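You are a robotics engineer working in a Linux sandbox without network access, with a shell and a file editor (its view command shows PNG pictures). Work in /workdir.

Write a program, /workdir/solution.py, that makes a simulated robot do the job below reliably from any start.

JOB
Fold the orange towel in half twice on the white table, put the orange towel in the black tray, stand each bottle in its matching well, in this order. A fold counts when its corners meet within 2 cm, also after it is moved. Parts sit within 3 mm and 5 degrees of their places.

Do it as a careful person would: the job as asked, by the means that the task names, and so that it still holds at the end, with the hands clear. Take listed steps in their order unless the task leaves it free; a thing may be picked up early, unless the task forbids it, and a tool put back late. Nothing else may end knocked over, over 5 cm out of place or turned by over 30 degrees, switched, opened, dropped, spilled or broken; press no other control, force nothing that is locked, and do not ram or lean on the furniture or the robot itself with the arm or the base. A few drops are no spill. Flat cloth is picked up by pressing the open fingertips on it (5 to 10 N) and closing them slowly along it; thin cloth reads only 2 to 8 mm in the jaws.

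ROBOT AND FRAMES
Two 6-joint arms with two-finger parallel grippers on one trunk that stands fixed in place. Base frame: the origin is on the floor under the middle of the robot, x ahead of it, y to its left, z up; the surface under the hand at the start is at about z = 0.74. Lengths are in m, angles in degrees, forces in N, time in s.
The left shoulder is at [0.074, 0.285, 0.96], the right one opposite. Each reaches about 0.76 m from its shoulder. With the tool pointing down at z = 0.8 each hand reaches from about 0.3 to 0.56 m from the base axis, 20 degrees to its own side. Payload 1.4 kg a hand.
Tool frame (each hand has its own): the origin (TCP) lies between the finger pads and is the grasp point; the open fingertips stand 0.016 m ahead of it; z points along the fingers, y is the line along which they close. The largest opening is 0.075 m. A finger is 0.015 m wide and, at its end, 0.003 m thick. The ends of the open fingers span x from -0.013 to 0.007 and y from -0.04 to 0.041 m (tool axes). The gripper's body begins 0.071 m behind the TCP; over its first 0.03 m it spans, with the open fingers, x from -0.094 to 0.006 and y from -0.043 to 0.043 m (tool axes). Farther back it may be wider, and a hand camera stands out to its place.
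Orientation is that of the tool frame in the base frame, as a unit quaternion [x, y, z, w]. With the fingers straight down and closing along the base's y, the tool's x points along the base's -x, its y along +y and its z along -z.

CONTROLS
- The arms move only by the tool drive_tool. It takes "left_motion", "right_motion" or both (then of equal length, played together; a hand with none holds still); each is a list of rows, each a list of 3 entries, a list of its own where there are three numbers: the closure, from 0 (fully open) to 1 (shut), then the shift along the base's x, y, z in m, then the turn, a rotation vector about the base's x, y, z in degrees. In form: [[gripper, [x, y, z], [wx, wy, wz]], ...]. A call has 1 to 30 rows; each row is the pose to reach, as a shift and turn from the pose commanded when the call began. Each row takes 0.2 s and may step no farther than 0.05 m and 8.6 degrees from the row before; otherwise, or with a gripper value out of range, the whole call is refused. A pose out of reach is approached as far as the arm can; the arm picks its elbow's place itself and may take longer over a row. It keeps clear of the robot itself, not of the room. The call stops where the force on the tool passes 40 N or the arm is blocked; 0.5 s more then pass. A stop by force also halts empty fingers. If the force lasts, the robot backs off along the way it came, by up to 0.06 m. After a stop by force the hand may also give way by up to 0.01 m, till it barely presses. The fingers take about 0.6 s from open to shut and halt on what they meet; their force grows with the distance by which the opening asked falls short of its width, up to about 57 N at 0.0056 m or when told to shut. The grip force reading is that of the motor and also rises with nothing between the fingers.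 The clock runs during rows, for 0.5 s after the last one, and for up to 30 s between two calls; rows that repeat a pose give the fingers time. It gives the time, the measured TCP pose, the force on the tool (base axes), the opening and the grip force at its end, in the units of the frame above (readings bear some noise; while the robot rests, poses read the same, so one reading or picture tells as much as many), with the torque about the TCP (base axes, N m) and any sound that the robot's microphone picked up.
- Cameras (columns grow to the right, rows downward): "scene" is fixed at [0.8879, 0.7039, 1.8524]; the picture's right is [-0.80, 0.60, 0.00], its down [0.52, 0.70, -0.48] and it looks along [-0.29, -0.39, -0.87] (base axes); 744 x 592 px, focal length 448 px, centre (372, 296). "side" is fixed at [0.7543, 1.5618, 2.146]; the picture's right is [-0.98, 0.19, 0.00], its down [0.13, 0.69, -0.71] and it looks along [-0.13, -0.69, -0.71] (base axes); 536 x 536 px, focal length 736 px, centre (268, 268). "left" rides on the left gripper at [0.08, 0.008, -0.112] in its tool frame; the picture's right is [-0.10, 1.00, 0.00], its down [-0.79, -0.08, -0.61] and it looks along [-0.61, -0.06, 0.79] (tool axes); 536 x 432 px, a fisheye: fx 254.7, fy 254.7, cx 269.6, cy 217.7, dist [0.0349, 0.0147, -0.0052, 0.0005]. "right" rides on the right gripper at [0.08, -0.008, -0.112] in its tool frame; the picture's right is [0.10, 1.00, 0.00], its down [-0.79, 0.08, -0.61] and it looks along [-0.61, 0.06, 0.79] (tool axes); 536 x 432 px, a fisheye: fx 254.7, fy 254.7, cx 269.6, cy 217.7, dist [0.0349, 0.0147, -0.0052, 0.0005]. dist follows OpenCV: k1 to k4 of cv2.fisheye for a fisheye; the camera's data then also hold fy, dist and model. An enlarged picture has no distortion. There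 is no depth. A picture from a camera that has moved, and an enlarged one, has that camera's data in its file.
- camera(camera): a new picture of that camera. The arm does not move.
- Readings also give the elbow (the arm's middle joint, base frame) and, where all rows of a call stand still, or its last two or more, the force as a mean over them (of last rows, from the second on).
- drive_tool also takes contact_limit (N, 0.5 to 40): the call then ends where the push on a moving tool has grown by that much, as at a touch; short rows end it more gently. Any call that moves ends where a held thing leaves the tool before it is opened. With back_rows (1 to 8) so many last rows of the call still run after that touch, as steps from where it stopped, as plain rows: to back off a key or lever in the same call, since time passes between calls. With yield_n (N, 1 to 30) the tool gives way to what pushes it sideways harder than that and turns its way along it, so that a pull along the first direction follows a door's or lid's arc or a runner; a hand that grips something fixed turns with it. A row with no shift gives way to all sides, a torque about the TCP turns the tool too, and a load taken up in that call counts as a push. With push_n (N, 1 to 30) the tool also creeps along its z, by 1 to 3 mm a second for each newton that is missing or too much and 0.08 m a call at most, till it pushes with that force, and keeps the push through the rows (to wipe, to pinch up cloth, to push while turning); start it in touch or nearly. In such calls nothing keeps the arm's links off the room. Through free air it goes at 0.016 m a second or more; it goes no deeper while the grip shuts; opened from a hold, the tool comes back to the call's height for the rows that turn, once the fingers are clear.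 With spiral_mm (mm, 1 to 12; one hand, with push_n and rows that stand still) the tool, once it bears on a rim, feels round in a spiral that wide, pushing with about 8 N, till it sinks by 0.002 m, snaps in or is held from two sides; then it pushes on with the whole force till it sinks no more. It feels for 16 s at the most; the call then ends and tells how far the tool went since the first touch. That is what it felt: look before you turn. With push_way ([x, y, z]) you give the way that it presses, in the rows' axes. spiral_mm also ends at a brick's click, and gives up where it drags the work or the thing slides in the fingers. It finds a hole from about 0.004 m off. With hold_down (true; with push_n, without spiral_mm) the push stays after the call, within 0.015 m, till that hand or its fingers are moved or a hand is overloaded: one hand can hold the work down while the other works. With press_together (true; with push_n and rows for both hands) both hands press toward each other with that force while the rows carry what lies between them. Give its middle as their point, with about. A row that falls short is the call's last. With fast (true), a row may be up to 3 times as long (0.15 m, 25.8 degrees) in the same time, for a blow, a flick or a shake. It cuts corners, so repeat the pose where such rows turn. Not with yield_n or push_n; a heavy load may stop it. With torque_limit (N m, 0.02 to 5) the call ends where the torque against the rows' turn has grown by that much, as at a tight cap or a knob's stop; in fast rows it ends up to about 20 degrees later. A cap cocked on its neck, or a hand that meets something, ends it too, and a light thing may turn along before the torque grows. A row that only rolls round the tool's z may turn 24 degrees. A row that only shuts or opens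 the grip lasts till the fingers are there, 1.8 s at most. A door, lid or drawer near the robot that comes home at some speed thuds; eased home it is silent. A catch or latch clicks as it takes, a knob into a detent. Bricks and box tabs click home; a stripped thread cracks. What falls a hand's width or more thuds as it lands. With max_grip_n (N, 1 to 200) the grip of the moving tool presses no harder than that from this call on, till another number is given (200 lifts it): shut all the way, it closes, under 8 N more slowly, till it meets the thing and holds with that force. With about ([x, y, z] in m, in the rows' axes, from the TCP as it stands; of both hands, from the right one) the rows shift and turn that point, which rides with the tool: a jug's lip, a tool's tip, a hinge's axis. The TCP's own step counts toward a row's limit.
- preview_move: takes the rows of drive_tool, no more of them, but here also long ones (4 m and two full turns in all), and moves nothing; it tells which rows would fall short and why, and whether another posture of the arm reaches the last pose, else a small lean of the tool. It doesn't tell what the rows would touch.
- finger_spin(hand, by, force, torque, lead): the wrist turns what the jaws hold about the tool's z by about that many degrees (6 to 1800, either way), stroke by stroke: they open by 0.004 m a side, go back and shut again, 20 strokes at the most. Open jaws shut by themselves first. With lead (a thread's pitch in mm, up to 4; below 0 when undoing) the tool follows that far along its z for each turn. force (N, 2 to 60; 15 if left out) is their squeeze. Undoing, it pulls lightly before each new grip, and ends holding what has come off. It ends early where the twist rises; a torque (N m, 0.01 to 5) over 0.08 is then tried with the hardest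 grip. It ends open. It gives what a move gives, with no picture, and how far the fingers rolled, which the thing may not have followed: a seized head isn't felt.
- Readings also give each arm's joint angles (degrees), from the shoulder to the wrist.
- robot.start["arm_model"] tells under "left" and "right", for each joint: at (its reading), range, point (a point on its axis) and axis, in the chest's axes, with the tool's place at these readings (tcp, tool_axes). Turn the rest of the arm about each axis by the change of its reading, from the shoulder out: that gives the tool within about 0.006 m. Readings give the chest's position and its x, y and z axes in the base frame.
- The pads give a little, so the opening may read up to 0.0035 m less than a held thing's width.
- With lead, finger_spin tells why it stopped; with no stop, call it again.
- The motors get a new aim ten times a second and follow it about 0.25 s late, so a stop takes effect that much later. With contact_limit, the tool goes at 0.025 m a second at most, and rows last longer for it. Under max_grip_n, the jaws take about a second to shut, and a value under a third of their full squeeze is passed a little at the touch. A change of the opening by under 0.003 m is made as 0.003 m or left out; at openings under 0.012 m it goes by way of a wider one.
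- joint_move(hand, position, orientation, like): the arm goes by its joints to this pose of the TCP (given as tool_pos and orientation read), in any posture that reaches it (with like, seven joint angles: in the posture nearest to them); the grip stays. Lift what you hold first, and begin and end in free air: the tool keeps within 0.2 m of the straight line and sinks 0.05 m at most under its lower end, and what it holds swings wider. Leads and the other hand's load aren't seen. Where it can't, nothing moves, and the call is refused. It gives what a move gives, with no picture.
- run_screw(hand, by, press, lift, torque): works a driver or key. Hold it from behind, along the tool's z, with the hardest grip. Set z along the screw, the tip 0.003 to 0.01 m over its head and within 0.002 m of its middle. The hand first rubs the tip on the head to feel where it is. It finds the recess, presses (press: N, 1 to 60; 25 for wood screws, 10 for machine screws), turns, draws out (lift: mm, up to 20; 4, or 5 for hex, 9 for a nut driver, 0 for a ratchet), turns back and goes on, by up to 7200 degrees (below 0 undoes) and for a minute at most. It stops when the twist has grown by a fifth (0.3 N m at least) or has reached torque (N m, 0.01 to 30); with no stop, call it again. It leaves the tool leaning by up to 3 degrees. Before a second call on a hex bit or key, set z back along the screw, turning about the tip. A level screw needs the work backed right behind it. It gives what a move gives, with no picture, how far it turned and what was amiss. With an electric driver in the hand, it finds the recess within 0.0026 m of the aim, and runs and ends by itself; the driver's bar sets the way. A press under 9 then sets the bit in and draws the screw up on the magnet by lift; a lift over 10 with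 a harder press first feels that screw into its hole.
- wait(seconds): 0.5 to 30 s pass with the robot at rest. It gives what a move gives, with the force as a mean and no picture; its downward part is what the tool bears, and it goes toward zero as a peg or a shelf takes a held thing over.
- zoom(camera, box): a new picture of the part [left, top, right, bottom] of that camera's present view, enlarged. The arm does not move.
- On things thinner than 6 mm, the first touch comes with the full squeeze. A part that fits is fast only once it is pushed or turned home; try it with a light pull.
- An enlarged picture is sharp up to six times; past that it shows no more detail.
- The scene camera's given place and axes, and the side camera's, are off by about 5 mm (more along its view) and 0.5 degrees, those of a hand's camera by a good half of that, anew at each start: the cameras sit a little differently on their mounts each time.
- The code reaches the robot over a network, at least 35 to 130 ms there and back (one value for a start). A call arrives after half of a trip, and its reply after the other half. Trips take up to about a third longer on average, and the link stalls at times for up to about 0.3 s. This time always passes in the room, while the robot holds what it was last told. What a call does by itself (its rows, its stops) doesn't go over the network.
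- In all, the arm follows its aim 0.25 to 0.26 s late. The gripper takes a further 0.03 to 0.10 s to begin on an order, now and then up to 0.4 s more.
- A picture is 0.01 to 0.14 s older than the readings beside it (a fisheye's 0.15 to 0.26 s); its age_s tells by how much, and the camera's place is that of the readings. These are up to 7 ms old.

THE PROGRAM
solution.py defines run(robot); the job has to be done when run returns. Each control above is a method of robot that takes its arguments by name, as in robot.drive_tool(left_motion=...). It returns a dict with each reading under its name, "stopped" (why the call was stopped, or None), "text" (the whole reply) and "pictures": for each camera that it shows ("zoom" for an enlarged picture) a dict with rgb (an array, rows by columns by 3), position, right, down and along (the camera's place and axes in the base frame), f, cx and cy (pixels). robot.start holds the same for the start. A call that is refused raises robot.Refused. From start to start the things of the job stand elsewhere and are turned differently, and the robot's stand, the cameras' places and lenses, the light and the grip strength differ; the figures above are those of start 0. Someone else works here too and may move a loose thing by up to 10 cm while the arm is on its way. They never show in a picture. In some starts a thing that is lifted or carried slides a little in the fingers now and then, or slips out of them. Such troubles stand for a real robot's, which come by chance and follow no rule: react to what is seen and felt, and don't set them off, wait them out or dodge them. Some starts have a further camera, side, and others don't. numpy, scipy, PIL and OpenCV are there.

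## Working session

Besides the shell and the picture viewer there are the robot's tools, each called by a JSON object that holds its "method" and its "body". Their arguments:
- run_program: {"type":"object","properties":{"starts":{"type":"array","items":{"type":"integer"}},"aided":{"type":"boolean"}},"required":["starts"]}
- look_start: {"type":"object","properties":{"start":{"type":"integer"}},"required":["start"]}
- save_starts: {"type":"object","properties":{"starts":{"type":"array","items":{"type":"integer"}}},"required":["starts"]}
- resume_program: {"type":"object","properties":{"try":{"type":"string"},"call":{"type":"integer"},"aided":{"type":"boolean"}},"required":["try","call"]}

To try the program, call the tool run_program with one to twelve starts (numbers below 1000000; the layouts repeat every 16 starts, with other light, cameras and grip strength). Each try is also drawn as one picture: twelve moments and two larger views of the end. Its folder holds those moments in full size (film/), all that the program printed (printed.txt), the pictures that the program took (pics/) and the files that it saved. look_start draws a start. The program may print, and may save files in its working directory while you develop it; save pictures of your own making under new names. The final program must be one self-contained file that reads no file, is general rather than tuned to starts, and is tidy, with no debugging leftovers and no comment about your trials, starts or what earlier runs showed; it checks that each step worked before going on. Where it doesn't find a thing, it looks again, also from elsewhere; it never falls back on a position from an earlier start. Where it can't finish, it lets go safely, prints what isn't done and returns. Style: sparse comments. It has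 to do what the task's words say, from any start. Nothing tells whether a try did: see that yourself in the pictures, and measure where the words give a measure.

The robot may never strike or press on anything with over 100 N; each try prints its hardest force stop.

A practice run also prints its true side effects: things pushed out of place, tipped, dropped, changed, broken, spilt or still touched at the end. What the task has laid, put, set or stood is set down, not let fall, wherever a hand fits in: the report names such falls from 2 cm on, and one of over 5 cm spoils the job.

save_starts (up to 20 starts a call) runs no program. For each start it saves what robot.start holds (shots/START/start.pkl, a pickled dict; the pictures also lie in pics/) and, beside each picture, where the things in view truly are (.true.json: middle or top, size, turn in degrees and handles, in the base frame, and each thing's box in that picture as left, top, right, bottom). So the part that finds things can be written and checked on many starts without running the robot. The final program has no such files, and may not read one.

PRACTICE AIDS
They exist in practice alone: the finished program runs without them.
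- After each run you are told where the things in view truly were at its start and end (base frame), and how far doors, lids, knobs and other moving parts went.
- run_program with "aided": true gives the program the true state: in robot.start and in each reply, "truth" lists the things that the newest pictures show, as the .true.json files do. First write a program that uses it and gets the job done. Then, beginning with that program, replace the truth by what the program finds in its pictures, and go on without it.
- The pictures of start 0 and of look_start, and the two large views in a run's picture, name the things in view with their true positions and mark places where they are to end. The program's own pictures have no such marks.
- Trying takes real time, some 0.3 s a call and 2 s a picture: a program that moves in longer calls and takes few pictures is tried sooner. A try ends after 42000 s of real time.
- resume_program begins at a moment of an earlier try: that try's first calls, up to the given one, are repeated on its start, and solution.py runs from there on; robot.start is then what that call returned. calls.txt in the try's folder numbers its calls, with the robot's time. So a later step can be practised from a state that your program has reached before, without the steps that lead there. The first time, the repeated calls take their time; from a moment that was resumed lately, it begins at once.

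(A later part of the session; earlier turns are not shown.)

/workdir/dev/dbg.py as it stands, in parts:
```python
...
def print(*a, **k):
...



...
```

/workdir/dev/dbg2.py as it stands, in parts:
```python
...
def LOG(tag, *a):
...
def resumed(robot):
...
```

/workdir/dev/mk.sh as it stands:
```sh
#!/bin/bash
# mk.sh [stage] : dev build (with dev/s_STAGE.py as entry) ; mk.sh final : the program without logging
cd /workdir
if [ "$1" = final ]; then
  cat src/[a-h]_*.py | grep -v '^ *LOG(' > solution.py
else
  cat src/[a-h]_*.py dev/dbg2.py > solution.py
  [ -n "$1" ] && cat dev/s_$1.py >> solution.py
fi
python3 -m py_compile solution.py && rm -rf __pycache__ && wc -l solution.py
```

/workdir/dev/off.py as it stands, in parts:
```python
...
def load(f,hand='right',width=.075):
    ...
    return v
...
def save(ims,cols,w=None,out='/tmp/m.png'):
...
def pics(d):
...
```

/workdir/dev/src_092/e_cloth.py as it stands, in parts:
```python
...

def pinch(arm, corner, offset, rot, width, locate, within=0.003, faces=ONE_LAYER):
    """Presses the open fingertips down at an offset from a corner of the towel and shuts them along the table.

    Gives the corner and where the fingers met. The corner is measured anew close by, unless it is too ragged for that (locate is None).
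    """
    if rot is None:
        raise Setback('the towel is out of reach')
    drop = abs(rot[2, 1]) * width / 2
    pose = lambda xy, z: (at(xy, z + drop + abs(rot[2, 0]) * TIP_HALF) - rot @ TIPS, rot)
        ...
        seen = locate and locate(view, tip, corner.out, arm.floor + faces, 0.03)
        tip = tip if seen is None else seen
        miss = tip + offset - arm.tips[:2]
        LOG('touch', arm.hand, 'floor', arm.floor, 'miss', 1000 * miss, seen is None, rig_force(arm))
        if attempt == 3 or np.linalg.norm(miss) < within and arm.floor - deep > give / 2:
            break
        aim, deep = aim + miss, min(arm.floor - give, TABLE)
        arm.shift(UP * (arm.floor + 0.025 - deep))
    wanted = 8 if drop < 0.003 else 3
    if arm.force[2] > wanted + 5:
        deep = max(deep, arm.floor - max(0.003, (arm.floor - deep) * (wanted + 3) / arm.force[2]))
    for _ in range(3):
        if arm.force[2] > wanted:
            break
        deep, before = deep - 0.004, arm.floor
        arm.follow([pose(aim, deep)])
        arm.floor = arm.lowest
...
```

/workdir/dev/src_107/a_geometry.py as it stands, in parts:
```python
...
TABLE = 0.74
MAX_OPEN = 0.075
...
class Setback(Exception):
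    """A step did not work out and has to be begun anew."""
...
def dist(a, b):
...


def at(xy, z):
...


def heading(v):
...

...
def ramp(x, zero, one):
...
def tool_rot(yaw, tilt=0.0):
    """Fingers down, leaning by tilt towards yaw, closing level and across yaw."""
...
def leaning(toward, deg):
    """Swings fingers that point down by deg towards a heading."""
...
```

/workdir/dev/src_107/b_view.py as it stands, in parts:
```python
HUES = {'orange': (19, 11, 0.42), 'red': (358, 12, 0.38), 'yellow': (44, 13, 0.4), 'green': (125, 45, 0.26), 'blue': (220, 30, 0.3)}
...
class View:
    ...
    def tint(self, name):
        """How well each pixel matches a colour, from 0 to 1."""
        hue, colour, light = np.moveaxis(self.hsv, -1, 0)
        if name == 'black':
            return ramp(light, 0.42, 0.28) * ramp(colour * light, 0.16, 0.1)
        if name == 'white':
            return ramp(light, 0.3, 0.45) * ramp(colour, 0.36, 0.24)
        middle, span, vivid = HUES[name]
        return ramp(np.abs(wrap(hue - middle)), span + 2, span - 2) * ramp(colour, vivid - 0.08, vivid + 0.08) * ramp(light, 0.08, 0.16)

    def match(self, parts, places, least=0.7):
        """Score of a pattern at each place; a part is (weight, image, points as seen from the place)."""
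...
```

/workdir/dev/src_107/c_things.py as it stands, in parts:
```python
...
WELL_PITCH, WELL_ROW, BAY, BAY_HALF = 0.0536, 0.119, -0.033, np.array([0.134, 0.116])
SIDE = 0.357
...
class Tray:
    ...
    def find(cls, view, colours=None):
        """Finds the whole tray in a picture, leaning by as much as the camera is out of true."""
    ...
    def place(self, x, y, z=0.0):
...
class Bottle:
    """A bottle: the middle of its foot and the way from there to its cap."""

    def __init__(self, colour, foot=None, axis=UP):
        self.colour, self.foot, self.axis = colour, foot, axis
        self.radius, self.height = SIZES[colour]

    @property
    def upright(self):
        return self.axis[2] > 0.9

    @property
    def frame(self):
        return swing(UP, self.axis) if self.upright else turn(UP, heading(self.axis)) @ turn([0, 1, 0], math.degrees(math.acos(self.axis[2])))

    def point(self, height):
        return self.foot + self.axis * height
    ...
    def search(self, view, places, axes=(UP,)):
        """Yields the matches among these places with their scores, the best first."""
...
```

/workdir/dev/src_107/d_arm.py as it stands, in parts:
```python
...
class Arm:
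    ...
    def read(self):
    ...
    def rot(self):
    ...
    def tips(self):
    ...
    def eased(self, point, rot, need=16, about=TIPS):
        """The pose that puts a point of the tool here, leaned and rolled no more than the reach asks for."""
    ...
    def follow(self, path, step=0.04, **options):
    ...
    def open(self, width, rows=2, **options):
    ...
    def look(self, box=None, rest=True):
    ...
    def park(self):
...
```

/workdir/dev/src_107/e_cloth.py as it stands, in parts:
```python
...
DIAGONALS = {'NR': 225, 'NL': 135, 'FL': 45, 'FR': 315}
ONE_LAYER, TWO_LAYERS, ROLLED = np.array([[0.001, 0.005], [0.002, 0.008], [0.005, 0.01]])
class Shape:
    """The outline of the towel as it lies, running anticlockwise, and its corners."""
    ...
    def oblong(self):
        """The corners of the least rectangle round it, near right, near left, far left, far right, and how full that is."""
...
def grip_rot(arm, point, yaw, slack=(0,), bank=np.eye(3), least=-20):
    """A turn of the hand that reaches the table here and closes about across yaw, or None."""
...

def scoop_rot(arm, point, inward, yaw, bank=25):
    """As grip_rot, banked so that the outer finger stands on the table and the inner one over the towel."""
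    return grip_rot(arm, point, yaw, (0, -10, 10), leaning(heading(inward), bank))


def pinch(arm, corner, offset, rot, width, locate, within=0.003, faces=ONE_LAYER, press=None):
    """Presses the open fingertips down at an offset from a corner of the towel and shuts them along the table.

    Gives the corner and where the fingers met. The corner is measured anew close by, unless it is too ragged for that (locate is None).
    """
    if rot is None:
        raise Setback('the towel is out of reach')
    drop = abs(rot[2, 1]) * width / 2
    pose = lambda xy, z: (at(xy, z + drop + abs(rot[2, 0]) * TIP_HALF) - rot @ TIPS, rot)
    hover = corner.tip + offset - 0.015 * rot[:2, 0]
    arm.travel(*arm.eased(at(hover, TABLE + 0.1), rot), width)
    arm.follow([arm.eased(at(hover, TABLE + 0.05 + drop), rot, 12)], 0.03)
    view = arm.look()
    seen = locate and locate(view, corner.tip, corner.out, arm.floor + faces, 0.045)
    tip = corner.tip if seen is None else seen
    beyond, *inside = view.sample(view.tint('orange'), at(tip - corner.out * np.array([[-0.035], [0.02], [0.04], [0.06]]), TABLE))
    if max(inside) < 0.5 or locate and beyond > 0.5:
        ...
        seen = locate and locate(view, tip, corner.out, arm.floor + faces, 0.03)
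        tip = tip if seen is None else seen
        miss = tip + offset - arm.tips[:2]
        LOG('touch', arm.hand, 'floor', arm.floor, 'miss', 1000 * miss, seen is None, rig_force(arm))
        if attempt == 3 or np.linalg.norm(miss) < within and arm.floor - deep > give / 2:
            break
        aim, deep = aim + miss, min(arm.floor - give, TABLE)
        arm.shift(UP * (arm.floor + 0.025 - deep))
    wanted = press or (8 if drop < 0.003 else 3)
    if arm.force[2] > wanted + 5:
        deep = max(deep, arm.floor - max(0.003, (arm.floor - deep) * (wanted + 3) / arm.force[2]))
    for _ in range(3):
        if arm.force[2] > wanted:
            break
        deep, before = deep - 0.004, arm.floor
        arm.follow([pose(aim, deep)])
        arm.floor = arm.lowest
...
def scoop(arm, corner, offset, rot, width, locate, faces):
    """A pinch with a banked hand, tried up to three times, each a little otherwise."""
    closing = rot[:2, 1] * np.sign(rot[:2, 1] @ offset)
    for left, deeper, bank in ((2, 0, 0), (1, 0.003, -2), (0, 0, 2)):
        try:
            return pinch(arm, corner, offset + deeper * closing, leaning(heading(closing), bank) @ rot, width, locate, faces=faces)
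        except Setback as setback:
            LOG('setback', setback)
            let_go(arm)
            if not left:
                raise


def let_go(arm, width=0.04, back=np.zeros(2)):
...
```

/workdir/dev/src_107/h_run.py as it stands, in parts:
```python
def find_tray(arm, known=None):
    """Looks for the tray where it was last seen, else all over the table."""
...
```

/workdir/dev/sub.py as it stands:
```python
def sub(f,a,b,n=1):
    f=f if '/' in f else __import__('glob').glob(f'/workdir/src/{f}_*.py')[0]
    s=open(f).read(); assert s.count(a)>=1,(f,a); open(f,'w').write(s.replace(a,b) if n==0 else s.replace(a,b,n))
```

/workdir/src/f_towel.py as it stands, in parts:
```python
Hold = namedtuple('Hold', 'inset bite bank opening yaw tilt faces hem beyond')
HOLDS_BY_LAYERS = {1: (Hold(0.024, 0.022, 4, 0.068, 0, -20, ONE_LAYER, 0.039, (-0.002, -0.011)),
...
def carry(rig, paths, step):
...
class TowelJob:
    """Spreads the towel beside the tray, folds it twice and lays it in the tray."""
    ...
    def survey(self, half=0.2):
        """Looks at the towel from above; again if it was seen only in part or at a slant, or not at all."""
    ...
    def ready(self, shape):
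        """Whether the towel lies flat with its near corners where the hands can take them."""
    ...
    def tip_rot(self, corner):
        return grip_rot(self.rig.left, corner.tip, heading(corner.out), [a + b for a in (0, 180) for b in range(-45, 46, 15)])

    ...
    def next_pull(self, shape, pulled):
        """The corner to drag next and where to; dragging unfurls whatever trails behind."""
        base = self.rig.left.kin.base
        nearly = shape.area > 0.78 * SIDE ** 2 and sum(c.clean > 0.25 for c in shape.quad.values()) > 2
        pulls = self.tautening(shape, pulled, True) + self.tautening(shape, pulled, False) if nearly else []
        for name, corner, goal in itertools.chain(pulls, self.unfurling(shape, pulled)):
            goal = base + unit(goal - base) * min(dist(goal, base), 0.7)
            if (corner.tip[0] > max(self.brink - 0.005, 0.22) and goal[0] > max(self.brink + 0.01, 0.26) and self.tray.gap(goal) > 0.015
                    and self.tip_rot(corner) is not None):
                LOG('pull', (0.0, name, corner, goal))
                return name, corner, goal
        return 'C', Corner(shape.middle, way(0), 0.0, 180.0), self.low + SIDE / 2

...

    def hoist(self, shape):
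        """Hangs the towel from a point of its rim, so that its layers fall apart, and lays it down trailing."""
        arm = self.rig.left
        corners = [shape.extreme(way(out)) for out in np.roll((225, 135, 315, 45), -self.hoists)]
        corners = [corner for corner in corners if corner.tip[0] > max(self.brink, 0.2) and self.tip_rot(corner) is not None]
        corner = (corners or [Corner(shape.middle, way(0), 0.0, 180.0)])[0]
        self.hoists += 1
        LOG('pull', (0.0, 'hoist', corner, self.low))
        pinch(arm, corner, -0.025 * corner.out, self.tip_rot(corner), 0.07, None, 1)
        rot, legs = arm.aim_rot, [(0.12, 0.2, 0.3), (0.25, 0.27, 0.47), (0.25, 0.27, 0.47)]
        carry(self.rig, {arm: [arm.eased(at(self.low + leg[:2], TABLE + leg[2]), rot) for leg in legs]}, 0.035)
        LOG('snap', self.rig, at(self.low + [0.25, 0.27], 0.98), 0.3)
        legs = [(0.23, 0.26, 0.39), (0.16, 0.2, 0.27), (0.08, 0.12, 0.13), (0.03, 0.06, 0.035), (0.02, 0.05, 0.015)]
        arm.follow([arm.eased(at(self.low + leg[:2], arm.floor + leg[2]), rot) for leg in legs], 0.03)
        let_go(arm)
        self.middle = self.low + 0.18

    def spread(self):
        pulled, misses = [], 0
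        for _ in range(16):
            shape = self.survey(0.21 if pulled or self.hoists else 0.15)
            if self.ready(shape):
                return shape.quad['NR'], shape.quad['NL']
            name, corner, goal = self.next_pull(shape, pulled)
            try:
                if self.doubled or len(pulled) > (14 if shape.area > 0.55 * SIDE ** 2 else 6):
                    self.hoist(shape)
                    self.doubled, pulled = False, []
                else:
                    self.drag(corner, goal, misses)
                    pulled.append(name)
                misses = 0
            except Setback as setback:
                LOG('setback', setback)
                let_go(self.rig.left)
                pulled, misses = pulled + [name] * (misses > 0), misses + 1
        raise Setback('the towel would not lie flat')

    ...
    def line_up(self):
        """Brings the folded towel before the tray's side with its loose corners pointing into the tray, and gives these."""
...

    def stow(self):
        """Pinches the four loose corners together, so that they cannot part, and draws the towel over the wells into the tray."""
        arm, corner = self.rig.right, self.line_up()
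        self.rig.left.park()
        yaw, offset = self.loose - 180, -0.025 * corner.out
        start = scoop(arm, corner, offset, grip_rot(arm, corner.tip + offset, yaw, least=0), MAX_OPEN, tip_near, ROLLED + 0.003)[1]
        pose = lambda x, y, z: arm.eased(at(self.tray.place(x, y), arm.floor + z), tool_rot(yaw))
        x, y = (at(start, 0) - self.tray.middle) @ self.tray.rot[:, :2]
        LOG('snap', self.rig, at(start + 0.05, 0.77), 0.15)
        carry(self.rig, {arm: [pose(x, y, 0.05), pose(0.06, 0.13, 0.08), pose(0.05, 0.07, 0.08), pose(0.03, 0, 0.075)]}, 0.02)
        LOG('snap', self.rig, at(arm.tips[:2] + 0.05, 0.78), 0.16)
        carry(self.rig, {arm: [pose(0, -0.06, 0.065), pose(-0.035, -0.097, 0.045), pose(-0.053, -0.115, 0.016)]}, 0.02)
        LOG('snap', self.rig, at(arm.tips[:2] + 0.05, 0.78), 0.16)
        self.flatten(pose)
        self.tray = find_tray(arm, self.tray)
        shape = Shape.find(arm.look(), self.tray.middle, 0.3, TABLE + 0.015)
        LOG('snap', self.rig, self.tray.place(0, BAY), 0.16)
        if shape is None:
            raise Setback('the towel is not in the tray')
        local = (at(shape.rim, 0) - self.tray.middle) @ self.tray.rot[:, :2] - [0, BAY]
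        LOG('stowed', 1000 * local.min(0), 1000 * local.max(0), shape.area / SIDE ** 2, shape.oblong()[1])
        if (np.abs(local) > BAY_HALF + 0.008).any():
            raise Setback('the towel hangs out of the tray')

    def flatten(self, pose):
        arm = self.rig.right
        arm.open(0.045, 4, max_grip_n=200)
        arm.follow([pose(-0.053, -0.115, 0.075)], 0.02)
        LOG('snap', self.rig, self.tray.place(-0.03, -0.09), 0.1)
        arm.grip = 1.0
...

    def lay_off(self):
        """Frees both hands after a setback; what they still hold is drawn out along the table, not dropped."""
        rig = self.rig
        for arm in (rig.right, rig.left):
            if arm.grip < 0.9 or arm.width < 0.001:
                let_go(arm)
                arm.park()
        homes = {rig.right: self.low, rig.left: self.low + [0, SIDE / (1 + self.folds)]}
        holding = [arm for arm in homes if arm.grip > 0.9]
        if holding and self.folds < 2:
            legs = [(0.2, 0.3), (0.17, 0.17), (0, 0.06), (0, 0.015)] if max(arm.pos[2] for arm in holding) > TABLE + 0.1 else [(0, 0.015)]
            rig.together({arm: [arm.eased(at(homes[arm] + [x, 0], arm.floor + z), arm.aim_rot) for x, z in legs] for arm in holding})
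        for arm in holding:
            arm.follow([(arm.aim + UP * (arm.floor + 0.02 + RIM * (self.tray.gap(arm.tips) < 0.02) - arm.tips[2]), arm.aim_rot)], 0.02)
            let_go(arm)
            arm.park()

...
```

View /tmp/m.png

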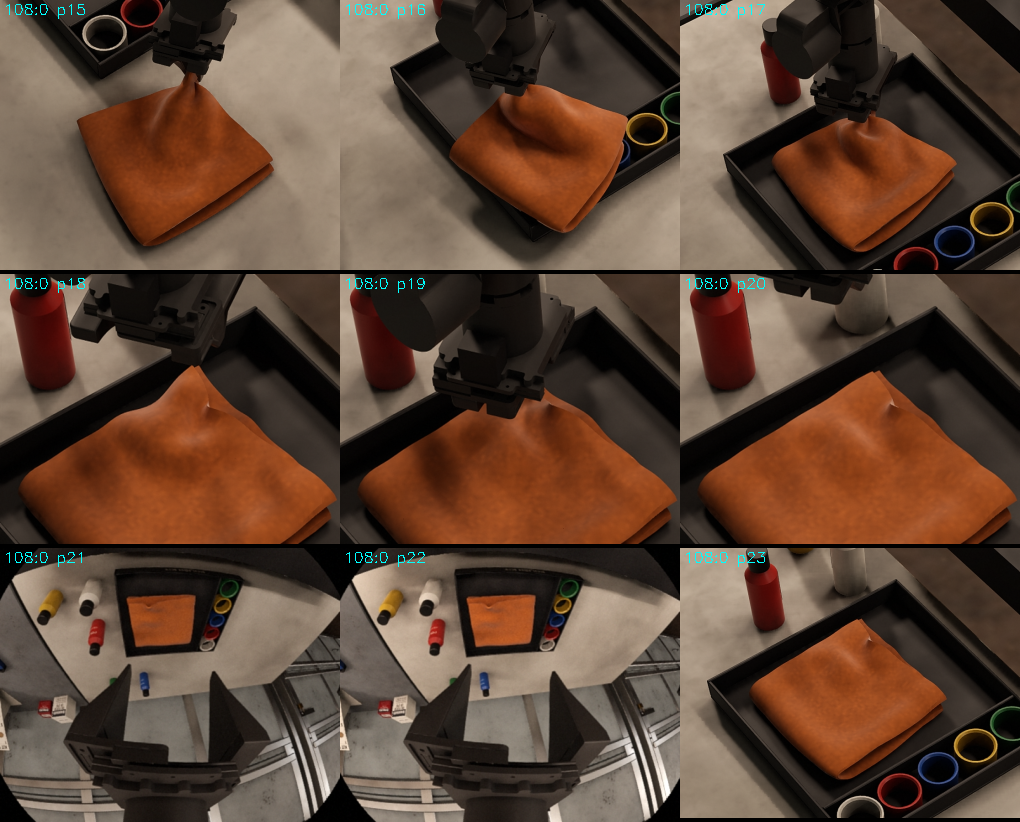

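```bash
cd /workdir; python3 - <<'EOF'
s=open('src/f_towel.py').read()
a=s.index("    def stow(self):"); b=s.index("    def lay_off(self):")
new='''    def stow(self):
        """Pinches the four loose corners together, so that they cannot part, and draws the towel over the wells into the tray."""
        arm, corner = self.rig.right, self.line_up()
        self.rig.left.park()
        yaw, offset = self.loose - 180, -0.025 * corner.out
        start = scoop(arm, corner, offset, grip_rot(arm, corner.tip + offset, yaw, least=0), MAX_OPEN, tip_near, ROLLED + 0.003)[1]
        pose = lambda x, y, z, tilt=-13: arm.eased(at(self.tray.place(x, y), arm.floor + z), tool_rot(yaw, tilt))
        x, y = (at(start, 0) - self.tray.middle) @ self.tray.rot[:, :2]
        LOG('snap', self.rig, at(start + 0.05, 0.77), 0.15)
        carry(self.rig, {arm: [pose(x, y, 0.05, 0), pose(0.06, 0.13, 0.08, 0), pose(0.05, 0.07, 0.08, 0), pose(0.03, 0, 0.075, 0)]}, 0.02)
        LOG('snap', self.rig, at(arm.tips[:2] + 0.05, 0.78), 0.16)
        carry(self.rig, {arm: [pose(0, -0.06, 0.065, -6), pose(-0.04, -0.1, 0.045), pose(-0.058, -0.118, 0.016)]}, 0.02)
        LOG('snap', self.rig, at(arm.tips[:2] + 0.05, 0.78), 0.16)
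        arm.open(0.045, 4, max_grip_n=200)
        arm.follow([pose(-0.058, -0.118, 0.075)], 0.02)
        LOG('snap', self.rig, self.tray.place(-0.03, -0.09), 0.1)
        arm.grip = 1.0
        arm.follow([pose(-0.035, -0.095, z) for z in (0.075, 0.035)] + [pose(-0.06, -0.12, z) for z in (0.024, 0.003, 0.003, 0.12)], 0.012)
        self.tray = find_tray(arm, self.tray)
        shape = Shape.find(arm.look(), self.tray.middle, 0.3, TABLE + 0.015)
        LOG('snap', self.rig, self.tray.place(0, BAY), 0.16)
        if shape is None:
            raise Setback('the towel is not in the tray')
        local = (at(shape.rim, 0) - self.tray.middle) @ self.tray.rot[:, :2] - [0, BAY]
        LOG('stowed', 1000 * local.min(0), 1000 * local.max(0), shape.area / SIDE ** 2, shape.oblong()[1])
        if (np.abs(local) > BAY_HALF + 0.008).any():
            raise Setback('the towel hangs out of the tray')

'''
s=s[:a]+new+s[b:]
open('src/f_towel.py','w').write(s)
exec(open('dev/sub.py').read())
sub('e','''    closing = rot[:2, 1] * np.sign(rot[:2, 1] @ offset)
''','''    if rot is None:
        raise Setback('the towel is out of reach')
    closing = rot[:2, 1] * math.copysign(1, rot[:2, 1] @ offset)
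''')
sub('e','''def scoop_rot(arm, point, inward, yaw, bank=25):
    """As grip_rot, banked so that the outer finger stands on the table and the inner one over the towel."""
    return grip_rot(arm, point, yaw, (0, -10, 10), leaning(heading(inward), bank))


''','')
sub('e',', faces=ONE_LAYER, press=None):',', faces=ONE_LAYER):')
sub('e','wanted = press or (8 if drop < 0.003 else 3)','wanted = 8 if drop < 0.003 else 3')
EOF
cat dev/pl.py | head -30; cat dev/pulls.py | head -30
```

```text
# pl.py RUN... : first spreading of each start, true side lengths after each pull
import sys,glob,re,numpy as np,math
for run in sys.argv[1:]:
  for d in sorted(glob.glob(f'/workdir/runs/{run}_start*'),key=lambda d:int(d.split('start')[-1])):
    print('==',d.split('/')[-1]); C=None; line=''
    for l in open(d+'/log.txt'):
        if 'stage fold1' in l or 'hoist' in l: break
        if '] shape' in l:
            t=l.split(); C=np.array(re.findall(r'\((-?\d+) (-?\d+)\)',l),float)
            if len(C)!=4: continue
            if line: print(line)
            rel=C-C.mean(0); k=np.argmin(rel.sum(1)); 
            o=[(k+i)%4 for i in range(4)]
            if C[o[1]][1]-C[o[1]][0]<C[o[3]][1]-C[o[3]][0]: o=[o[0],o[3],o[2],o[1]]
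            C=C[o]; e=C[1]-C[0]
            line=f" {t[1][:-1]:4} {t[-1].strip(')')[2:4]} "+' '.join(f'{357-np.linalg.norm(C[i]-C[j]):3.0f}' for i,j in ((0,1),(1,2),(2,3),(3,0)))+' |'+' '.join(f'{505-np.linalg.norm(C[i]-C[j]):3.0f}' for i,j in ((0,2),(1,3)))+f" NR{C[0].astype(int)} h{math.degrees(math.atan2(e[1],e[0])):.0f}"
        if '] pull' in l and C is not None and len(C)==4:
            v=np.array(re.findall(r'-?\d+\.\d*',l.split('pull')[1]),float); tip,clean,goal=1000*v[1:3],v[3],1000*v[4:6]
            i=np.linalg.norm(C-tip,axis=1).argmin(); dg=C[i]-C[(i+2)%4]; mv=goal-tip
            a=(math.degrees(math.atan2(mv[1],mv[0])-math.atan2(dg[1],dg[0]))+180)%360-180
            line+=f"  -> {l.split()[4]} c{clean:.1f} off{np.linalg.norm(C[i]-tip):.0f} len{np.linalg.norm(mv):.0f} ang{a:.0f}"
    print(line)
# pulls.py BATCH [starts] : top-down tiles of every survey, with the pull chosen
exec(open('/workdir/dev/off.py').read())
N=int(os.environ.get('N',200)); COLS=int(os.environ.get('COLS',9))
ds=sorted(glob.glob(f'/workdir/runs/{sys.argv[1]}_*'),key=lambda d:int(d.split('start')[-1]))
if len(sys.argv)>2: ds=[d for d in ds if d.split('start')[-1] in sys.argv[2:]]
ims=[]
for d in ds:
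    if not os.path.exists(d+'/marks.pkl'): continue
    row=[]; c=np.array([.46,.36]); H=.37
    px=lambda p:(((c+H-np.asarray(p))[...,::-1])/(2*H)*N).round().astype(np.int32)
    for pic,tag,m in pickle.load(open(d+'/marks.pkl','rb')):
        if tag=='shape':
            f=pics(d)[pic]
            v=load(f,'left'); t=np.linspace(H,-H,N)
            u=v.project(np.stack([c[0]+t[:,None]+0*t,c[1]+t[None]+0*t[:,None],np.full((N,N),.745)],-1)).astype(np.float32)
            im=cv2.remap(v.raw,u[...,0],u[...,1],cv2.INTER_LINEAR); row.append(im)
            for tip,out,clean,op in m[2]: cv2.circle(im,px(tip),3,(0,255,0) if clean>.3 else (255,0,255),-1)
            cv2.putText(im,d.split('start')[-1]+':'+str(pic),(2,12),0,.45,(0,0,255),1)
        else: cv2.arrowedLine(row[-1],px(m[1][0]),px(m[2]),(0,0,255),1)
    ims+=row+[row[0]*0]*(-len(row)%COLS if os.environ.get('ROWS') else 0)
save(ims,COLS)
```

```bash
cd /workdir; python3 dev/pl.py 093 | awk '/==/{p=($2=="093_start1"||$2=="093_start13")} p'; python3 dev/pl.py 093 | awk '/==/{if(n)printf "%s:%d ",s,n; s=$2;n=0;next}{n++}END{print s":"n}' | sed 's/093_start//g'; N=150 COLS=8 python3 dev/pulls.py 093 1 13
```

```text
== 093_start1
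 p13  31 232 293 141 101 |321 311 NR[380 297] h21  -> L c0.0 off48 len236 ang-62
 p15  66  30  40 264  20 | 91 190 NR[578 157] h135  -> NR c1.0 off0 len281 ang64
 p18  88  10 108  -1   8 |  8  88 NR[303 112] h76  -> FR c0.9 off6 len77 ang-15
 p21  90   2  80   9   7 | 17  55 NR[317  95] h77  -> NL c0.7 off36 len71 ang38
 p24  86  38  83  -1  -0 | 40  49 NR[289 130] h86  -> FR c1.0 off17 len84 ang-16
 p28  88  11  73   9   8 | 33  39 NR[316 100] h82  -> FL c1.0 off12 len64 ang-23
 p32  93   2  75   4  -1 |  2  58 NR[317 115] h74  -> NL c1.0 off32 len77 ang37
 p35  86  27  77  -3  -1 | 35  39 NR[292 157] h83  -> FR c1.0 off24 len93 ang-14
 p38  89  10  66   7   9 | 27  39 NR[316 123] h78  -> NR c1.0 off3 len84 ang31
 p41  91  10  73  -3   7 |  3  63 NR[280  52] h79  -> FR c1.0 off14 len92 ang33
 p44  90  26  73  10   6 | 33  52 NR[346  33] h84  -> FL c1.0 off13 len82 ang13
 p47  95   7  75   5   0 |  2  65 NR[374  45] h84  -> NL c1.0 off35 len96 ang10
 p51  87  33  93  -1   3 | 37  58 NR[312 117] h87  -> FR c1.0 off19 len106 ang-27
 p55  89  15  70   8  15 | 31  47 NR[340  87] h82  -> FL c1.0 off14 len99 ang1
 p59  95  11  62  11  -1 |  4  58 NR[392 128] h82  -> NL c0.4 off16 len146 ang33
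 p61  88   8  86   0   5 | 41  32 NR[341 183] h95  -> NR c1.0 off1 len118 ang17
== 093_start13
 p13  29 238 325 153 119 |354 304 NR[363 152] h46  -> L c0.0 off41 len360 ang-87
 p16  45 121 125 287  43 |147 266 NR[585 185] h115  -> NR c0.0 off13 len254 ang-44
 p19  55  45  99 206  18 | 61 224 NR[360  62] h82  -> FL c0.2 off49 len134 ang3
 p21  56  67  59 191  23 | 55 198 NR[445 135] h92  -> NL c1.0 off2 len123 ang-48
 p24  78   8  41 174  14 | 79 101 NR[405 185] h93  -> NR c1.0 off9 len132 ang29
 p27  79  10  36  87  22 | 41  72 NR[382  54] h101  -> FL c0.0 off41 len82 ang-17
 p29  88   4   6  48  23 | 10  50 NR[410  98] h100  -> NL c1.0 off4 len106 ang-80
 p32  90  13  64  -0  -0 | 21  34 NR[356 193] h82  -> NR c1.0 off8 len135 ang51
 p35  91  13   2  10  26 | -4  42 NR[382  56] h104  -> FR c1.0 off19 len118 ang-45
 p39  97  -1   0  16  16 | 26  -3 NR[393  29] h92  -> NL c1.0 off3 len154 ang-48
 p42  95  14  12   9   0 | 33  -8 NR[298 207] h73  -> FR c0.9 off16 len104 ang27
 p48  93   2   6  19  19 | 40  -7 NR[404  54] h85  -> L c0.0 off2 len257 ang-92
 p50  94   0  15  13  17 | -8  43 NR[628  46] h131  -> NR c1.0 off5 len276 ang82
 p53  84   1   1  12  77 |  4  65 NR[374  35] h84  -> FR c0.7 off17 len57 ang18
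 p57  00  -1   3   8   5 | 10   0 NR[374  27] h82  -> NL c1.0 off2 len160 ang-25
 p61  97  14  11   1  -1 | 22  -4 NR[294 202] h73  -> L c0.0 off24 len232 ang-112
0:8 1:16 2:6 3:9 5:4 6:4 8:8 9:7 10:5 12:7 13:16 14:9
```

View /tmp/m.png

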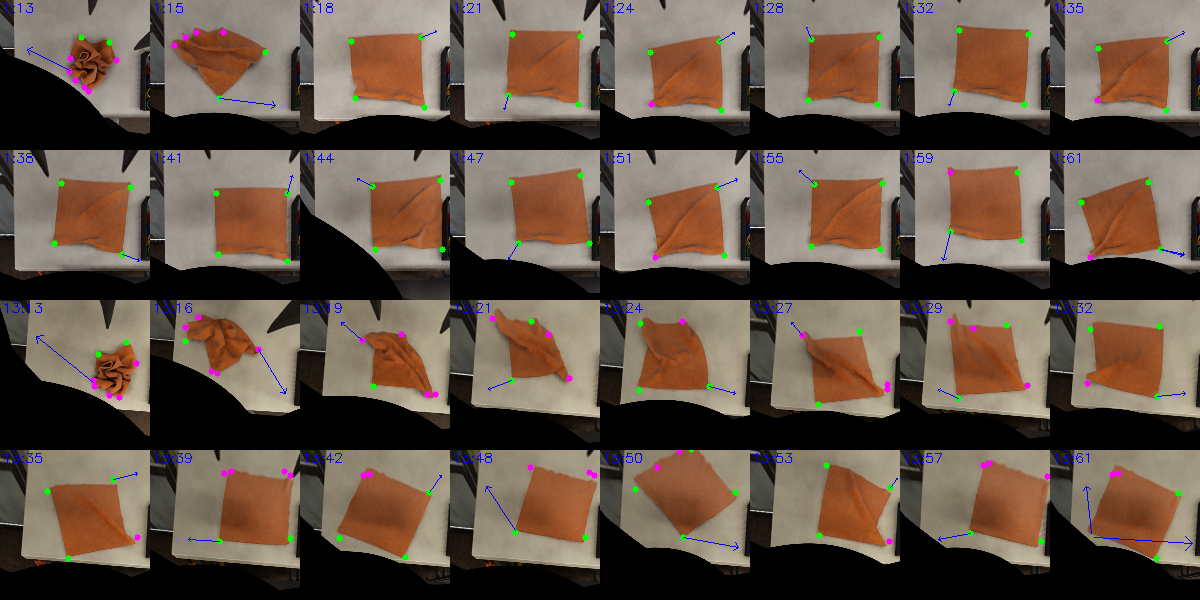

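```bash
cd /workdir; cat dev/off.py | head -40; cat > /tmp/t.py <<'EOF'
exec(open('/workdir/dev/off.py').read())
ims=[]
for d,n in (('093:13',39),('093:13',57)):
    v=load(pics(d)[n],'left'); im=v.raw.copy(); t=v.tint('orange')
    cs=cv2.findContours((t>.5).astype(np.uint8),cv2.RETR_EXTERNAL,cv2.CHAIN_APPROX_NONE)[0]; c=max(cs,key=cv2.contourArea)
    x,y,w,h=cv2.boundingRect(c); 
    col=x+w//2
    print([tuple(np.round(v.hsv[r,col],2)) for r in list(range(y+h-12,y+h+9,4))+[y+h//2,y+5]])
    im=cv2.resize(im[max(0,y-20):y+h+30,max(0,x-20):x+w+20],None,fx=1.6,fy=1.6); cv2.drawContours(im,[((c-[max(0,x-20),max(0,y-20)])*1.6).astype(np.int32)],-1,(0,0,255),1); ims.append(im)
for n in (32,33,34,47,48,49):
    im=load(pics('093:1')[n],'left').raw; ims.append(cv2.resize(im[40:330,70:470],None,fx=.9,fy=.9))
H=max(i.shape[0] for i in ims[:2]); 
save([cv2.resize(i,(360,261)) for i in ims],4)
EOF
python3 /tmp/t.py
```

```text
import sys,json,glob,os,pickle,time
exec(''.join(open(f).read() for f in sorted(glob.glob('/workdir/src/[a-h]*.py'))))
np.set_printoptions(precision=4,suppress=True,linewidth=200)
def pic_of(f):
    j=json.load(open(f[:-4]+'.json')); j['rgb']=cv2.imread(f)[...,::-1]; return j
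def tool_of(pic,hand):
    s=1 if hand=='right' else -1
    r,a=unit([0.10*s,1.0,0]),unit([-0.61,0.06*s,0.79]); a=unit(a-r*(a@r)); M=np.array([r,np.cross(a,r),a]).T
    R=np.array([pic['right'],pic['down'],pic['along']]).T@M.T
    return np.array(pic['position'])-R@[.08,-.008*s,-.112],R
def load(f,hand='right',width=.075):
    p=pic_of(f); v=View(p,balance(pic_of(os.path.dirname(f)+f'/000_{hand}.png')['rgb'])); v.raw=np.ascontiguousarray(p['rgb'])
    v.tcp,v.R=tool_of(p,hand)
    if 'hide_hand' in globals(): hide_hand(v,v.tcp,v.R,width)
    return v
def draw(v,lines,im=None,col=(0,255,255),k=1):
    im=cv2.resize(v.raw,None,fx=k,fy=k,interpolation=cv2.INTER_CUBIC) if im is None else im
    for p,s in lines: cv2.polylines(im,[(((v.project(p)+.5)*k-.5)*8).astype(np.int32)],False,col,1,cv2.LINE_AA,3)
    return im
def save(ims,cols,w=None,out='/tmp/m.png'):
    w=w or ims[0].shape[1]; ims=[cv2.resize(i,(w,int(i.shape[0]*w/i.shape[1])),interpolation=cv2.INTER_AREA) for i in ims]
    h=max(i.shape[0] for i in ims); ims=[np.pad(i,((0,h-i.shape[0]),(0,0),(0,0))) for i in ims]
    ims+=[ims[0]*0]*(-len(ims)%cols)
    cv2.imwrite(out,np.vstack([np.hstack(ims[k:k+cols]) for k in range(0,len(ims),cols)])[...,::-1])
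def pics(d):
    d=d if '/' in d else glob.glob(f'/workdir/runs/{d.replace(":","_start")}')[0]
    P=sorted([f for f in glob.glob(d+'/pics/*.png') if '/000_' not in f],key=lambda f:int(os.path.basename(f).split('_')[0]))
    import re; n=int(re.findall(r'^\[\d+ p(\d+)\]',open(d+'/log.txt').read(),re.M)[-1]) if os.path.exists(d+'/log.txt') else len(P)
    return [None]+P[max(0,len(P)-n):]
LOG=lambda *a: None
def calibrated(f,s,hand='right',width=.075):
    """A saved picture as a View in the calibrated frame."""
    v=load(f,hand,width); arms,tray=pickle.load(open(f'/workdir/dev/starts/{s}_cal.pkl','rb')); st=pickle.load(open(f'/workdir/dev/starts/{s}.pkl','rb'))
    k=Kinematics(st['arm_model'][hand],np.array([0,0,.96])); p,R=k.offset_pose(v.tcp,v.R,arms[hand][0])
    v.pos,v.rot,v.tcp,v.R=p+R@((v.pos-v.tcp)@v.R+arms[hand][1]),R@v.R.T@v.rot,p,R
    v.tray=Tray(tray['middle'],0); vars(v.tray).update(tray)
    return v
[(np.float32(20.27), np.float32(0.56), np.float32(1.05)), (np.float32(20.14), np.float32(0.54), np.float32(1.03)), (np.float32(24.69), np.float32(0.08), np.float32(1.07)), (np.float32(45.55), np.float32(0.03), np.float32(1.05)), (np.float32(36.59), np.float32(0.02), np.float32(1.07)), (np.float32(39.71), np.float32(0.03), np.float32(1.07)), (np.float32(21.15), np.float32(0.68), np.float32(0.95)), (np.float32(31.91), np.float32(0.03), np.float32(1.09))]
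[(np.float32(19.23), np.float32(0.49), np.float32(1.15)), (np.float32(19.75), np.float32(0.5), np.float32(1.13)), (np.float32(19.9), np.float32(0.17), np.float32(1.14)), (np.float32(49.15), np.float32(0.02), np.float32(1.11)), (np.float32(40.09), np.float32(0.02), np.float32(1.12)), (np.float32(34.26), np.float32(0.03), np.float32(1.11)), (np.float32(20.92), np.float32(0.65), np.float32(1.02)), (np.float32(21.68), np.float32(0.3), np.float32(0.92))]
```

View /tmp/m.png

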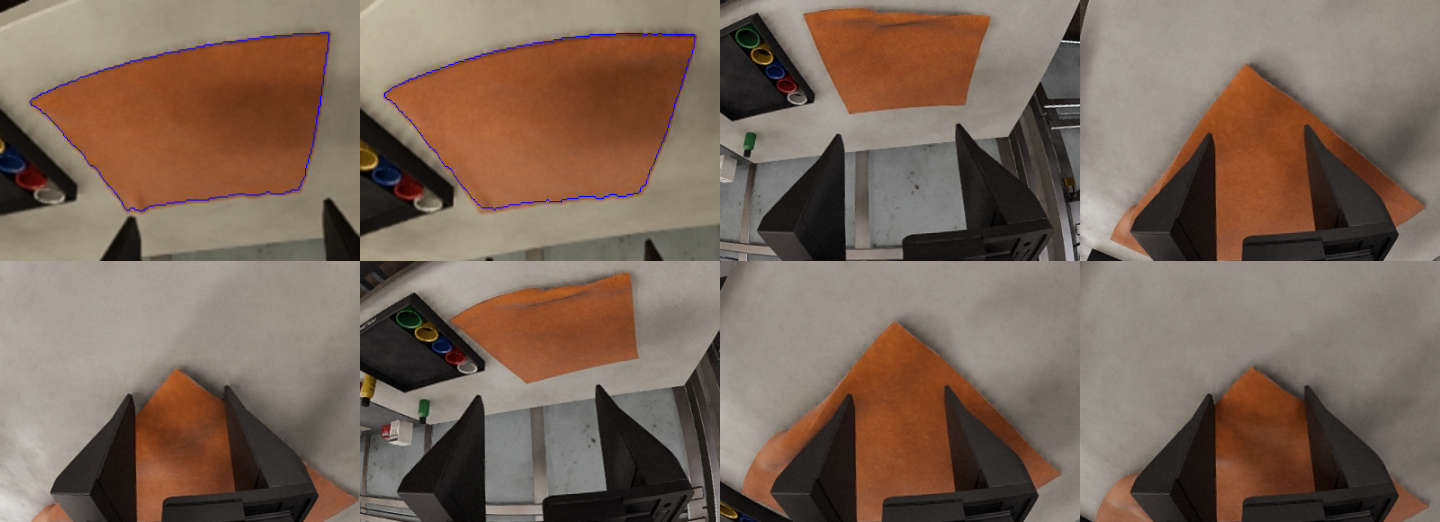

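```bash
cd /workdir; cat > dev/t_lack.py <<'EOF'
exec(open('/workdir/dev/off.py').read())
import re
for run in sys.argv[1:]:
  for d in sorted(glob.glob(f'/workdir/runs/{run}_start*'),key=lambda d:int(d.split('start')[-1])):
    if not os.path.exists(d+'/marks.pkl'): continue
    L=open(d+'/log.txt').read(); stop=re.search(r'p(\d+)\] (stage fold1|pull .0000 hoist)',L); stop=int(stop.group(1)) if stop else 999
    last=None;o=[]
    for pic,tag,m in pickle.load(open(d+'/marks.pkl','rb')):
        if pic>stop: break
        if tag=='pull': last=m[0]; continue
        s=Shape(m[0],m[1],cv2.contourArea(m[0].astype(np.float32))); q=s.quad; T=np.array([c.tip for c in q.values()])
        if s.area<.75*SIDE**2 or last not in q: continue
        i=list(q).index(last); lack=1000*(SIDE*2**.5-dist(T[i],T[i-2]))
        t=re.search(rf' p{pic}\] shape.*',L); C=np.array(re.findall(r'\((-?\d+) (-?\d+)\)',t.group(0)),float)/1000
        if len(C)<4: continue
        off=[1000*np.linalg.norm(C-T[k],axis=1).min() for k in (i,i-2)]
        side=[1000*(2*SIDE-dist(T[k],T[k-1])-dist(T[k],T[k-3])) for k in (i,i-2 if i>1 else i+2)]
        o.append(f'{last}{lack:.0f}'+(f'[off {off[0]:.0f},{off[1]:.0f} s {side[0]:.0f},{side[1]:.0f} c{list(q.values())[i].clean:.1f},{list(q.values())[i-2].clean:.1f}]' if lack>17 else ''))
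    print(d.split('/')[-1].replace('_start',':'),' '.join(o)[:420])
EOF
python3 dev/t_lack.py 093 085; grep -n 'shape' runs/093_start1/log.txt | cut -c1-30 | tr '\n' ' '
```

```text
093:0 FR34[off 22,9 s 77,31 c1.0,1.0] NR23[off 27,14 s 66,43 c0.0,1.0] NL16 FL15 FR16
093:1 NR18[off 6,8 s 25,86 c0.8,1.0] FR44[off 14,36 s 40,64 c1.0,0.7] NL47[off 30,17 s 111,26 c0.0,1.0] FR37[off 17,27 s 45,71 c1.0,1.0] FL19[off 16,4 s 72,15 c1.0,1.0] NL51[off 15,24 s 113,32 c0.0,1.0] FR36[off 14,21 s 42,69 c1.0,0.9] NR16 FR41[off 17,35 s 42,74 c0.9,1.0] FL20[off 20,3 s 75,27 c1.0,1.0] NL46[off 29,19 s 104,31 c0.0,1.0] FR36[off 14,32 s 50,65 c1.0,0.9] FL21[off 18,5 s 94,24 c0.3,1.0] NL37[off 5,13 s 89,28
093:2 FR54[off 18,53 s 28,148 c0.9,1.0] FL13 FR17
093:3 FR73[off 40,18 s 35,122 c1.0,1.0] FL19[off 35,17 s 37,81 c0.9,1.0] NL24[off 20,37 s 66,27 c0.0,1.0] NR12 FR9 FL15
093:5 FR14
093:6 NR14 FR20[off 20,4 s 45,23 c0.9,1.0]
093:8 FR68[off 3,3 s 19,132 c0.7,1.0] FL30[off 22,6 s 44,112 c0.9,1.0] NL8 NR16 FR8
093:9 NR14 FR71[off 22,59 s 45,96 c1.0,0.4] NL59[off 48,16 s 141,25 c0.1,1.0] FR36[off 18,42 s 48,82 c0.2,0.4] FL26[off 30,7 s 66,20 c0.9,1.0]
093:10 NR7 FR24[off 14,7 s 47,21 c1.0,1.0]
093:12 NL13 NR4 FR20[off 40,31 s 23,19 c0.8,1.0] FR13 NR13
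093:13 NL106[off 2,16 s 42,162 c1.0,0.0] FL11 NL52[off 24,17 s 95,26 c0.0,1.0] NR7 FR27[off 34,3 s 80,23 c0.0,1.0] NL8 FR24[off 37,9 s 87,43 c0.1,1.0] NR19[off 11,9 s 97,34 c0.0,1.0] FR33[off 34,2 s 67,19 c0.2,1.0] NL37[off 20,22 s 73,37 c0.0,0.4]
093:14 NL13 FR13 NR18[off 20,9 s 36,21 c1.0,1.0]
085:0 NR20[off 9,12 s 50,73 c0.9,1.0] FR15
085:1 NR19[off 4,10 s 27,88 c1.0,1.0] FR44[off 17,35 s 40,62 c1.0,1.0] NL36[off 29,13 s 92,26 c0.6,1.0] FL26[off 24,1 s 84,25 c1.0,1.0] FR40[off 13,29 s 44,55 c1.0,1.0] NL45[off 31,21 s 106,37 c0.4,1.0] NR14 FR45[off 17,37 s 44,59 c0.6,1.0] NL39[off 28,11 s 102,22 c0.1,1.0] FL15 FR31[off 16,16 s 47,42 c1.0,0.7] NR11
085:2 FR72[off 25,70 s 36,128 c1.0,0.3] NL52[off 56,21 s 115,17 c0.0,1.0] FR13 FL10 NR5
085:3 NR25[off 18,28 s 161,19 c1.0,1.0] FR56[off 33,16 s 26,119 c0.8,1.0] FL12
085:5 FR12
085:7 FR11
085:9 NR10 FR51[off 10,31 s 54,79 c0.1,0.0] NL19[off 22,3 s 89,22 c0.0,0.3] FL26[off 31,7 s 69,2 c1.0,1.0] FR11 NR20[off 6,28 s 20,28 c0.9,1.0] NL14 FL19[off 25,5 s 54,3 c1.0,1.0] NR13 NL21[off 15,2 s 66,14 c0.0,0.3] FL29[off 43,10 s 82,17 c1.0,1.0] NL12 FL29[off 33,6 s 61,15 c1.0,1.0] NR12
085:11 NR10 NL41[off 25,9 s 138,28 c0.0,1.0] FR2 NR16
085:12 NR4 FR6 NR13
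085:13 NL60[off 2,15 s 77,78 c1.0,1.0] NL45[off 1,17 s 63,80 c1.0,1.0] NR11 FL13 NL38[off 3,14 s 30,71 c1.0,1.0] NR3 FL16 NL33[off 3,17 s 37,60 c1.0,1.0] NR4 FR17
085:14 NR50[off 18,70 s 67,122 c1.0,0.0] NL9 FR6 NR18[off 20,8 s 26,26 c1.0,1.0] NL18[off 35,17 s 65,15 c0.0,0.7] FR46[off 49,25 s 131,-24 c0.0,1.0] NL6 FR19[off 29,17 s 74,29 c0.7,0.8] NR18[off 27,8 s 57,28 c0.0,1.0] NL13 FR24[off 43,14 s 74,33 c0.0,1.0]
085:15 NR10 FR22[off 27,15 s 43,25 c1.0,1.0]
14:[42 p13] shape 0.3067 0.000 20:[57 p15] shape 0.6264 0.000 26:[75 p18] shape 0.8275 0.000 32:[93 p21] shape 0.8528 0.000 38:[111 p24] shape 0.8040 0.00 44:[132 p28] shape 0.8203 0.00 50:[153 p32] shape 0.8786 0.00 56:[171 p35] shape 0.7888 0.00 62:[189 p38] shape 0.8336 0.01 68:[207 p41] shape 0.8572 0.00 74:[225 p44] shape 0.8553 0.00 80:[243 p47] shape 0.8784 0.00 86:[264 p51] shape 0.8034 0.00 92:[285 p55] shape 0.8430 0.00 99:[308 p59] shape 0.8652 0.00 105:[324 p61] shape 0.8423 0.0 
```

```bash
cd /workdir; python3 - <<'EOF'
exec(open('dev/sub.py').read())
sub('b','''        middle, span, vivid = HUES[name]
''','''        middle, span, vivid = HUES[name]
        if name == 'orange':
            vivid = vivid - 0.12 * ramp(light, 0.8, 1.05)
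''')
sub('e','''    @property
    def flat(self):''','''    def lack(self, name, steps):
        """By how much a corner is too near to the next one (1), the opposite one (2) or the one before (3)."""
        quad, names = self.quad, list(DIAGONALS)
        return SIDE * (1, 2 ** 0.5)[steps == 2] - dist(quad[name].tip, quad[names[names.index(name) + steps - 4]].tip)

    @property
    def flat(self):''')
sub('f','''    def hoist(self, shape):''','''    def untuck(self, corner):
        """Lifts the towel some way in from a corner, so that what is tucked in there falls out, and lays it back."""
        arm, offset = self.rig.left, -0.055 * corner.out
        rot = grip_rot(arm, corner.tip + offset, heading(corner.out) + 90, SLACK)
        grip = pinch(arm, corner, offset, rot, 0.07, None, 1)[1]
        legs = (0.01, 0.06), (0.045, 0.14), (0.045, 0.14), (0.02, 0.1), (-0.015, 0.055), (-0.03, 0.015)
        for i in (0, 3):
            arm.follow([arm.eased(at(grip + out * corner.out, arm.floor + height), rot) for out, height in legs[i:i + 3]], 0.02)
            LOG('snap', self.rig, at(grip, 0.8), 0.17)
        let_go(arm)

    def hoist(self, shape):''')
sub('f','[a + b for a in (0, 180) for b in range(-45, 46, 15)])','SLACK)')
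sub('f','Hold = namedtuple(','SLACK = [a + b for a in (0, 180) for b in range(-45, 46, 15)]\nHold = namedtuple(')
sub('f','''        pulled, misses = [], 0
        for _ in range(16):
            shape = self.survey(0.21 if pulled or self.hoists else 0.15)
            if self.ready(shape):
                return shape.quad['NR'], shape.quad['NL']
            name, corner, goal = self.next_pull(shape, pulled)
            try:
                if self.doubled or len(pulled) > (14 if shape.area > 0.55 * SIDE ** 2 else 6):
                    self.hoist(shape)
                    self.doubled, pulled = False, []
                else:
''','''        pulled, misses, short = [], 0, dict.fromkeys(DIAGONALS, 0)
        for _ in range(36):
            shape = self.survey(0.21 if pulled or self.hoists else 0.15)
            if self.ready(shape):
                return shape.quad['NR'], shape.quad['NL']
            ends = next((pair for pair in (('NR', 'FL'), ('NL', 'FR')) if pulled and pulled[-1] in pair), ())
            for end in ends:
                short[end] = (short[end] + 1) * (shape.area > 0.75 * SIDE ** 2 and shape.lack(end, 2) > 0.028)
            name, corner, goal = self.next_pull(shape, pulled)
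            try:
                if self.doubled or len(pulled) > (18 if shape.area > 0.55 * SIDE ** 2 else 6):
                    self.hoist(shape)
                    self.doubled, pulled = False, []
                elif ends and short[ends[0]] > 1:
                    short.update(dict.fromkeys(ends, 0))
                    pulled.append('C')
                    corner = shape.quad[max(ends, key=lambda end: shape.lack(end, 1) + shape.lack(end, 3))]
                    LOG('pull', (0.0, 'untuck', corner, corner.tip))
                    self.untuck(corner)
                else:
''')
sub('f','''sum(c.clean > 0.25 for c in shape.quad.values()) > 2''','''sum(c.clean > 0.25 for c in shape.quad.values()) > 1''')
EOF
cat > dev/s_ut.py <<'EOF'


def stage(robot):
    rig, tray = resumed(robot)
    job = TowelJob(rig, tray)
    shape = job.survey()
    job.untuck(shape.quad['NL'])
    job.hoists = 1
    job.spread()
EOF
dev/mk.sh ut
```

```text
2065 solution.py
```

{"method": "resume_program", "body": {"try": "093_start1", "call": 153, "aided": true}}

```text
start 1: the program ran to its end; ended at 381 s after 102 calls; force stops 0; side effects: none; picture: runs/109_start1/film.png
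truly, at the start (base frame, m): orange towel middle [0.506, 0.284, 0.761], its own corners [[0.497, 0.341, 0.743], [0.38, 0.297, 0.743], [0.609, 0.182, 0.745], [0.541, 0.387, 0.744]], 31% lying open; white table top [0.6, 0.065, 0.74], turned -90.0 degrees; black tray top [0.42, -0.158, 0.744], turned -90.0 degrees; glaze bottle middle [0.331, -0.355, 0.795], turned 174.0 degrees; polish bottle middle [0.449, -0.423, 0.795], turned 26.0 degrees; sealant bottle middle [0.375, -0.418, 0.79], turned -113.0 degrees; compound bottle middle [0.449, -0.331, 0.79], turned 153.0 degrees; wax bottle middle [0.698, -0.322, 0.785], turned 121.0 degrees; black tray middle [0.42, -0.125, 0.755], turned -90.0 degrees
truly, at the end (base frame, m): orange towel middle [0.497, 0.278, 0.743], its own corners [[0.657, 0.462, 0.743], [0.303, 0.437, 0.743], [0.341, 0.083, 0.743], [0.691, 0.114, 0.743]], 98% lying open; white table top [0.6, 0.065, 0.74], turned -90.0 degrees; black tray top [0.42, -0.158, 0.744], turned -90.0 degrees; glaze bottle middle [0.331, -0.355, 0.795], turned 174.0 degrees; polish bottle middle [0.449, -0.423, 0.795], turned 26.0 degrees; sealant bottle middle [0.375, -0.418, 0.79], turned -113.0 degrees; compound bottle middle [0.449, -0.331, 0.79], turned 153.0 degrees; wax bottle middle [0.698, -0.322, 0.785], turned 121.0 degrees; black tray middle [0.42, -0.125, 0.755], turned -90.0 degrees
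```

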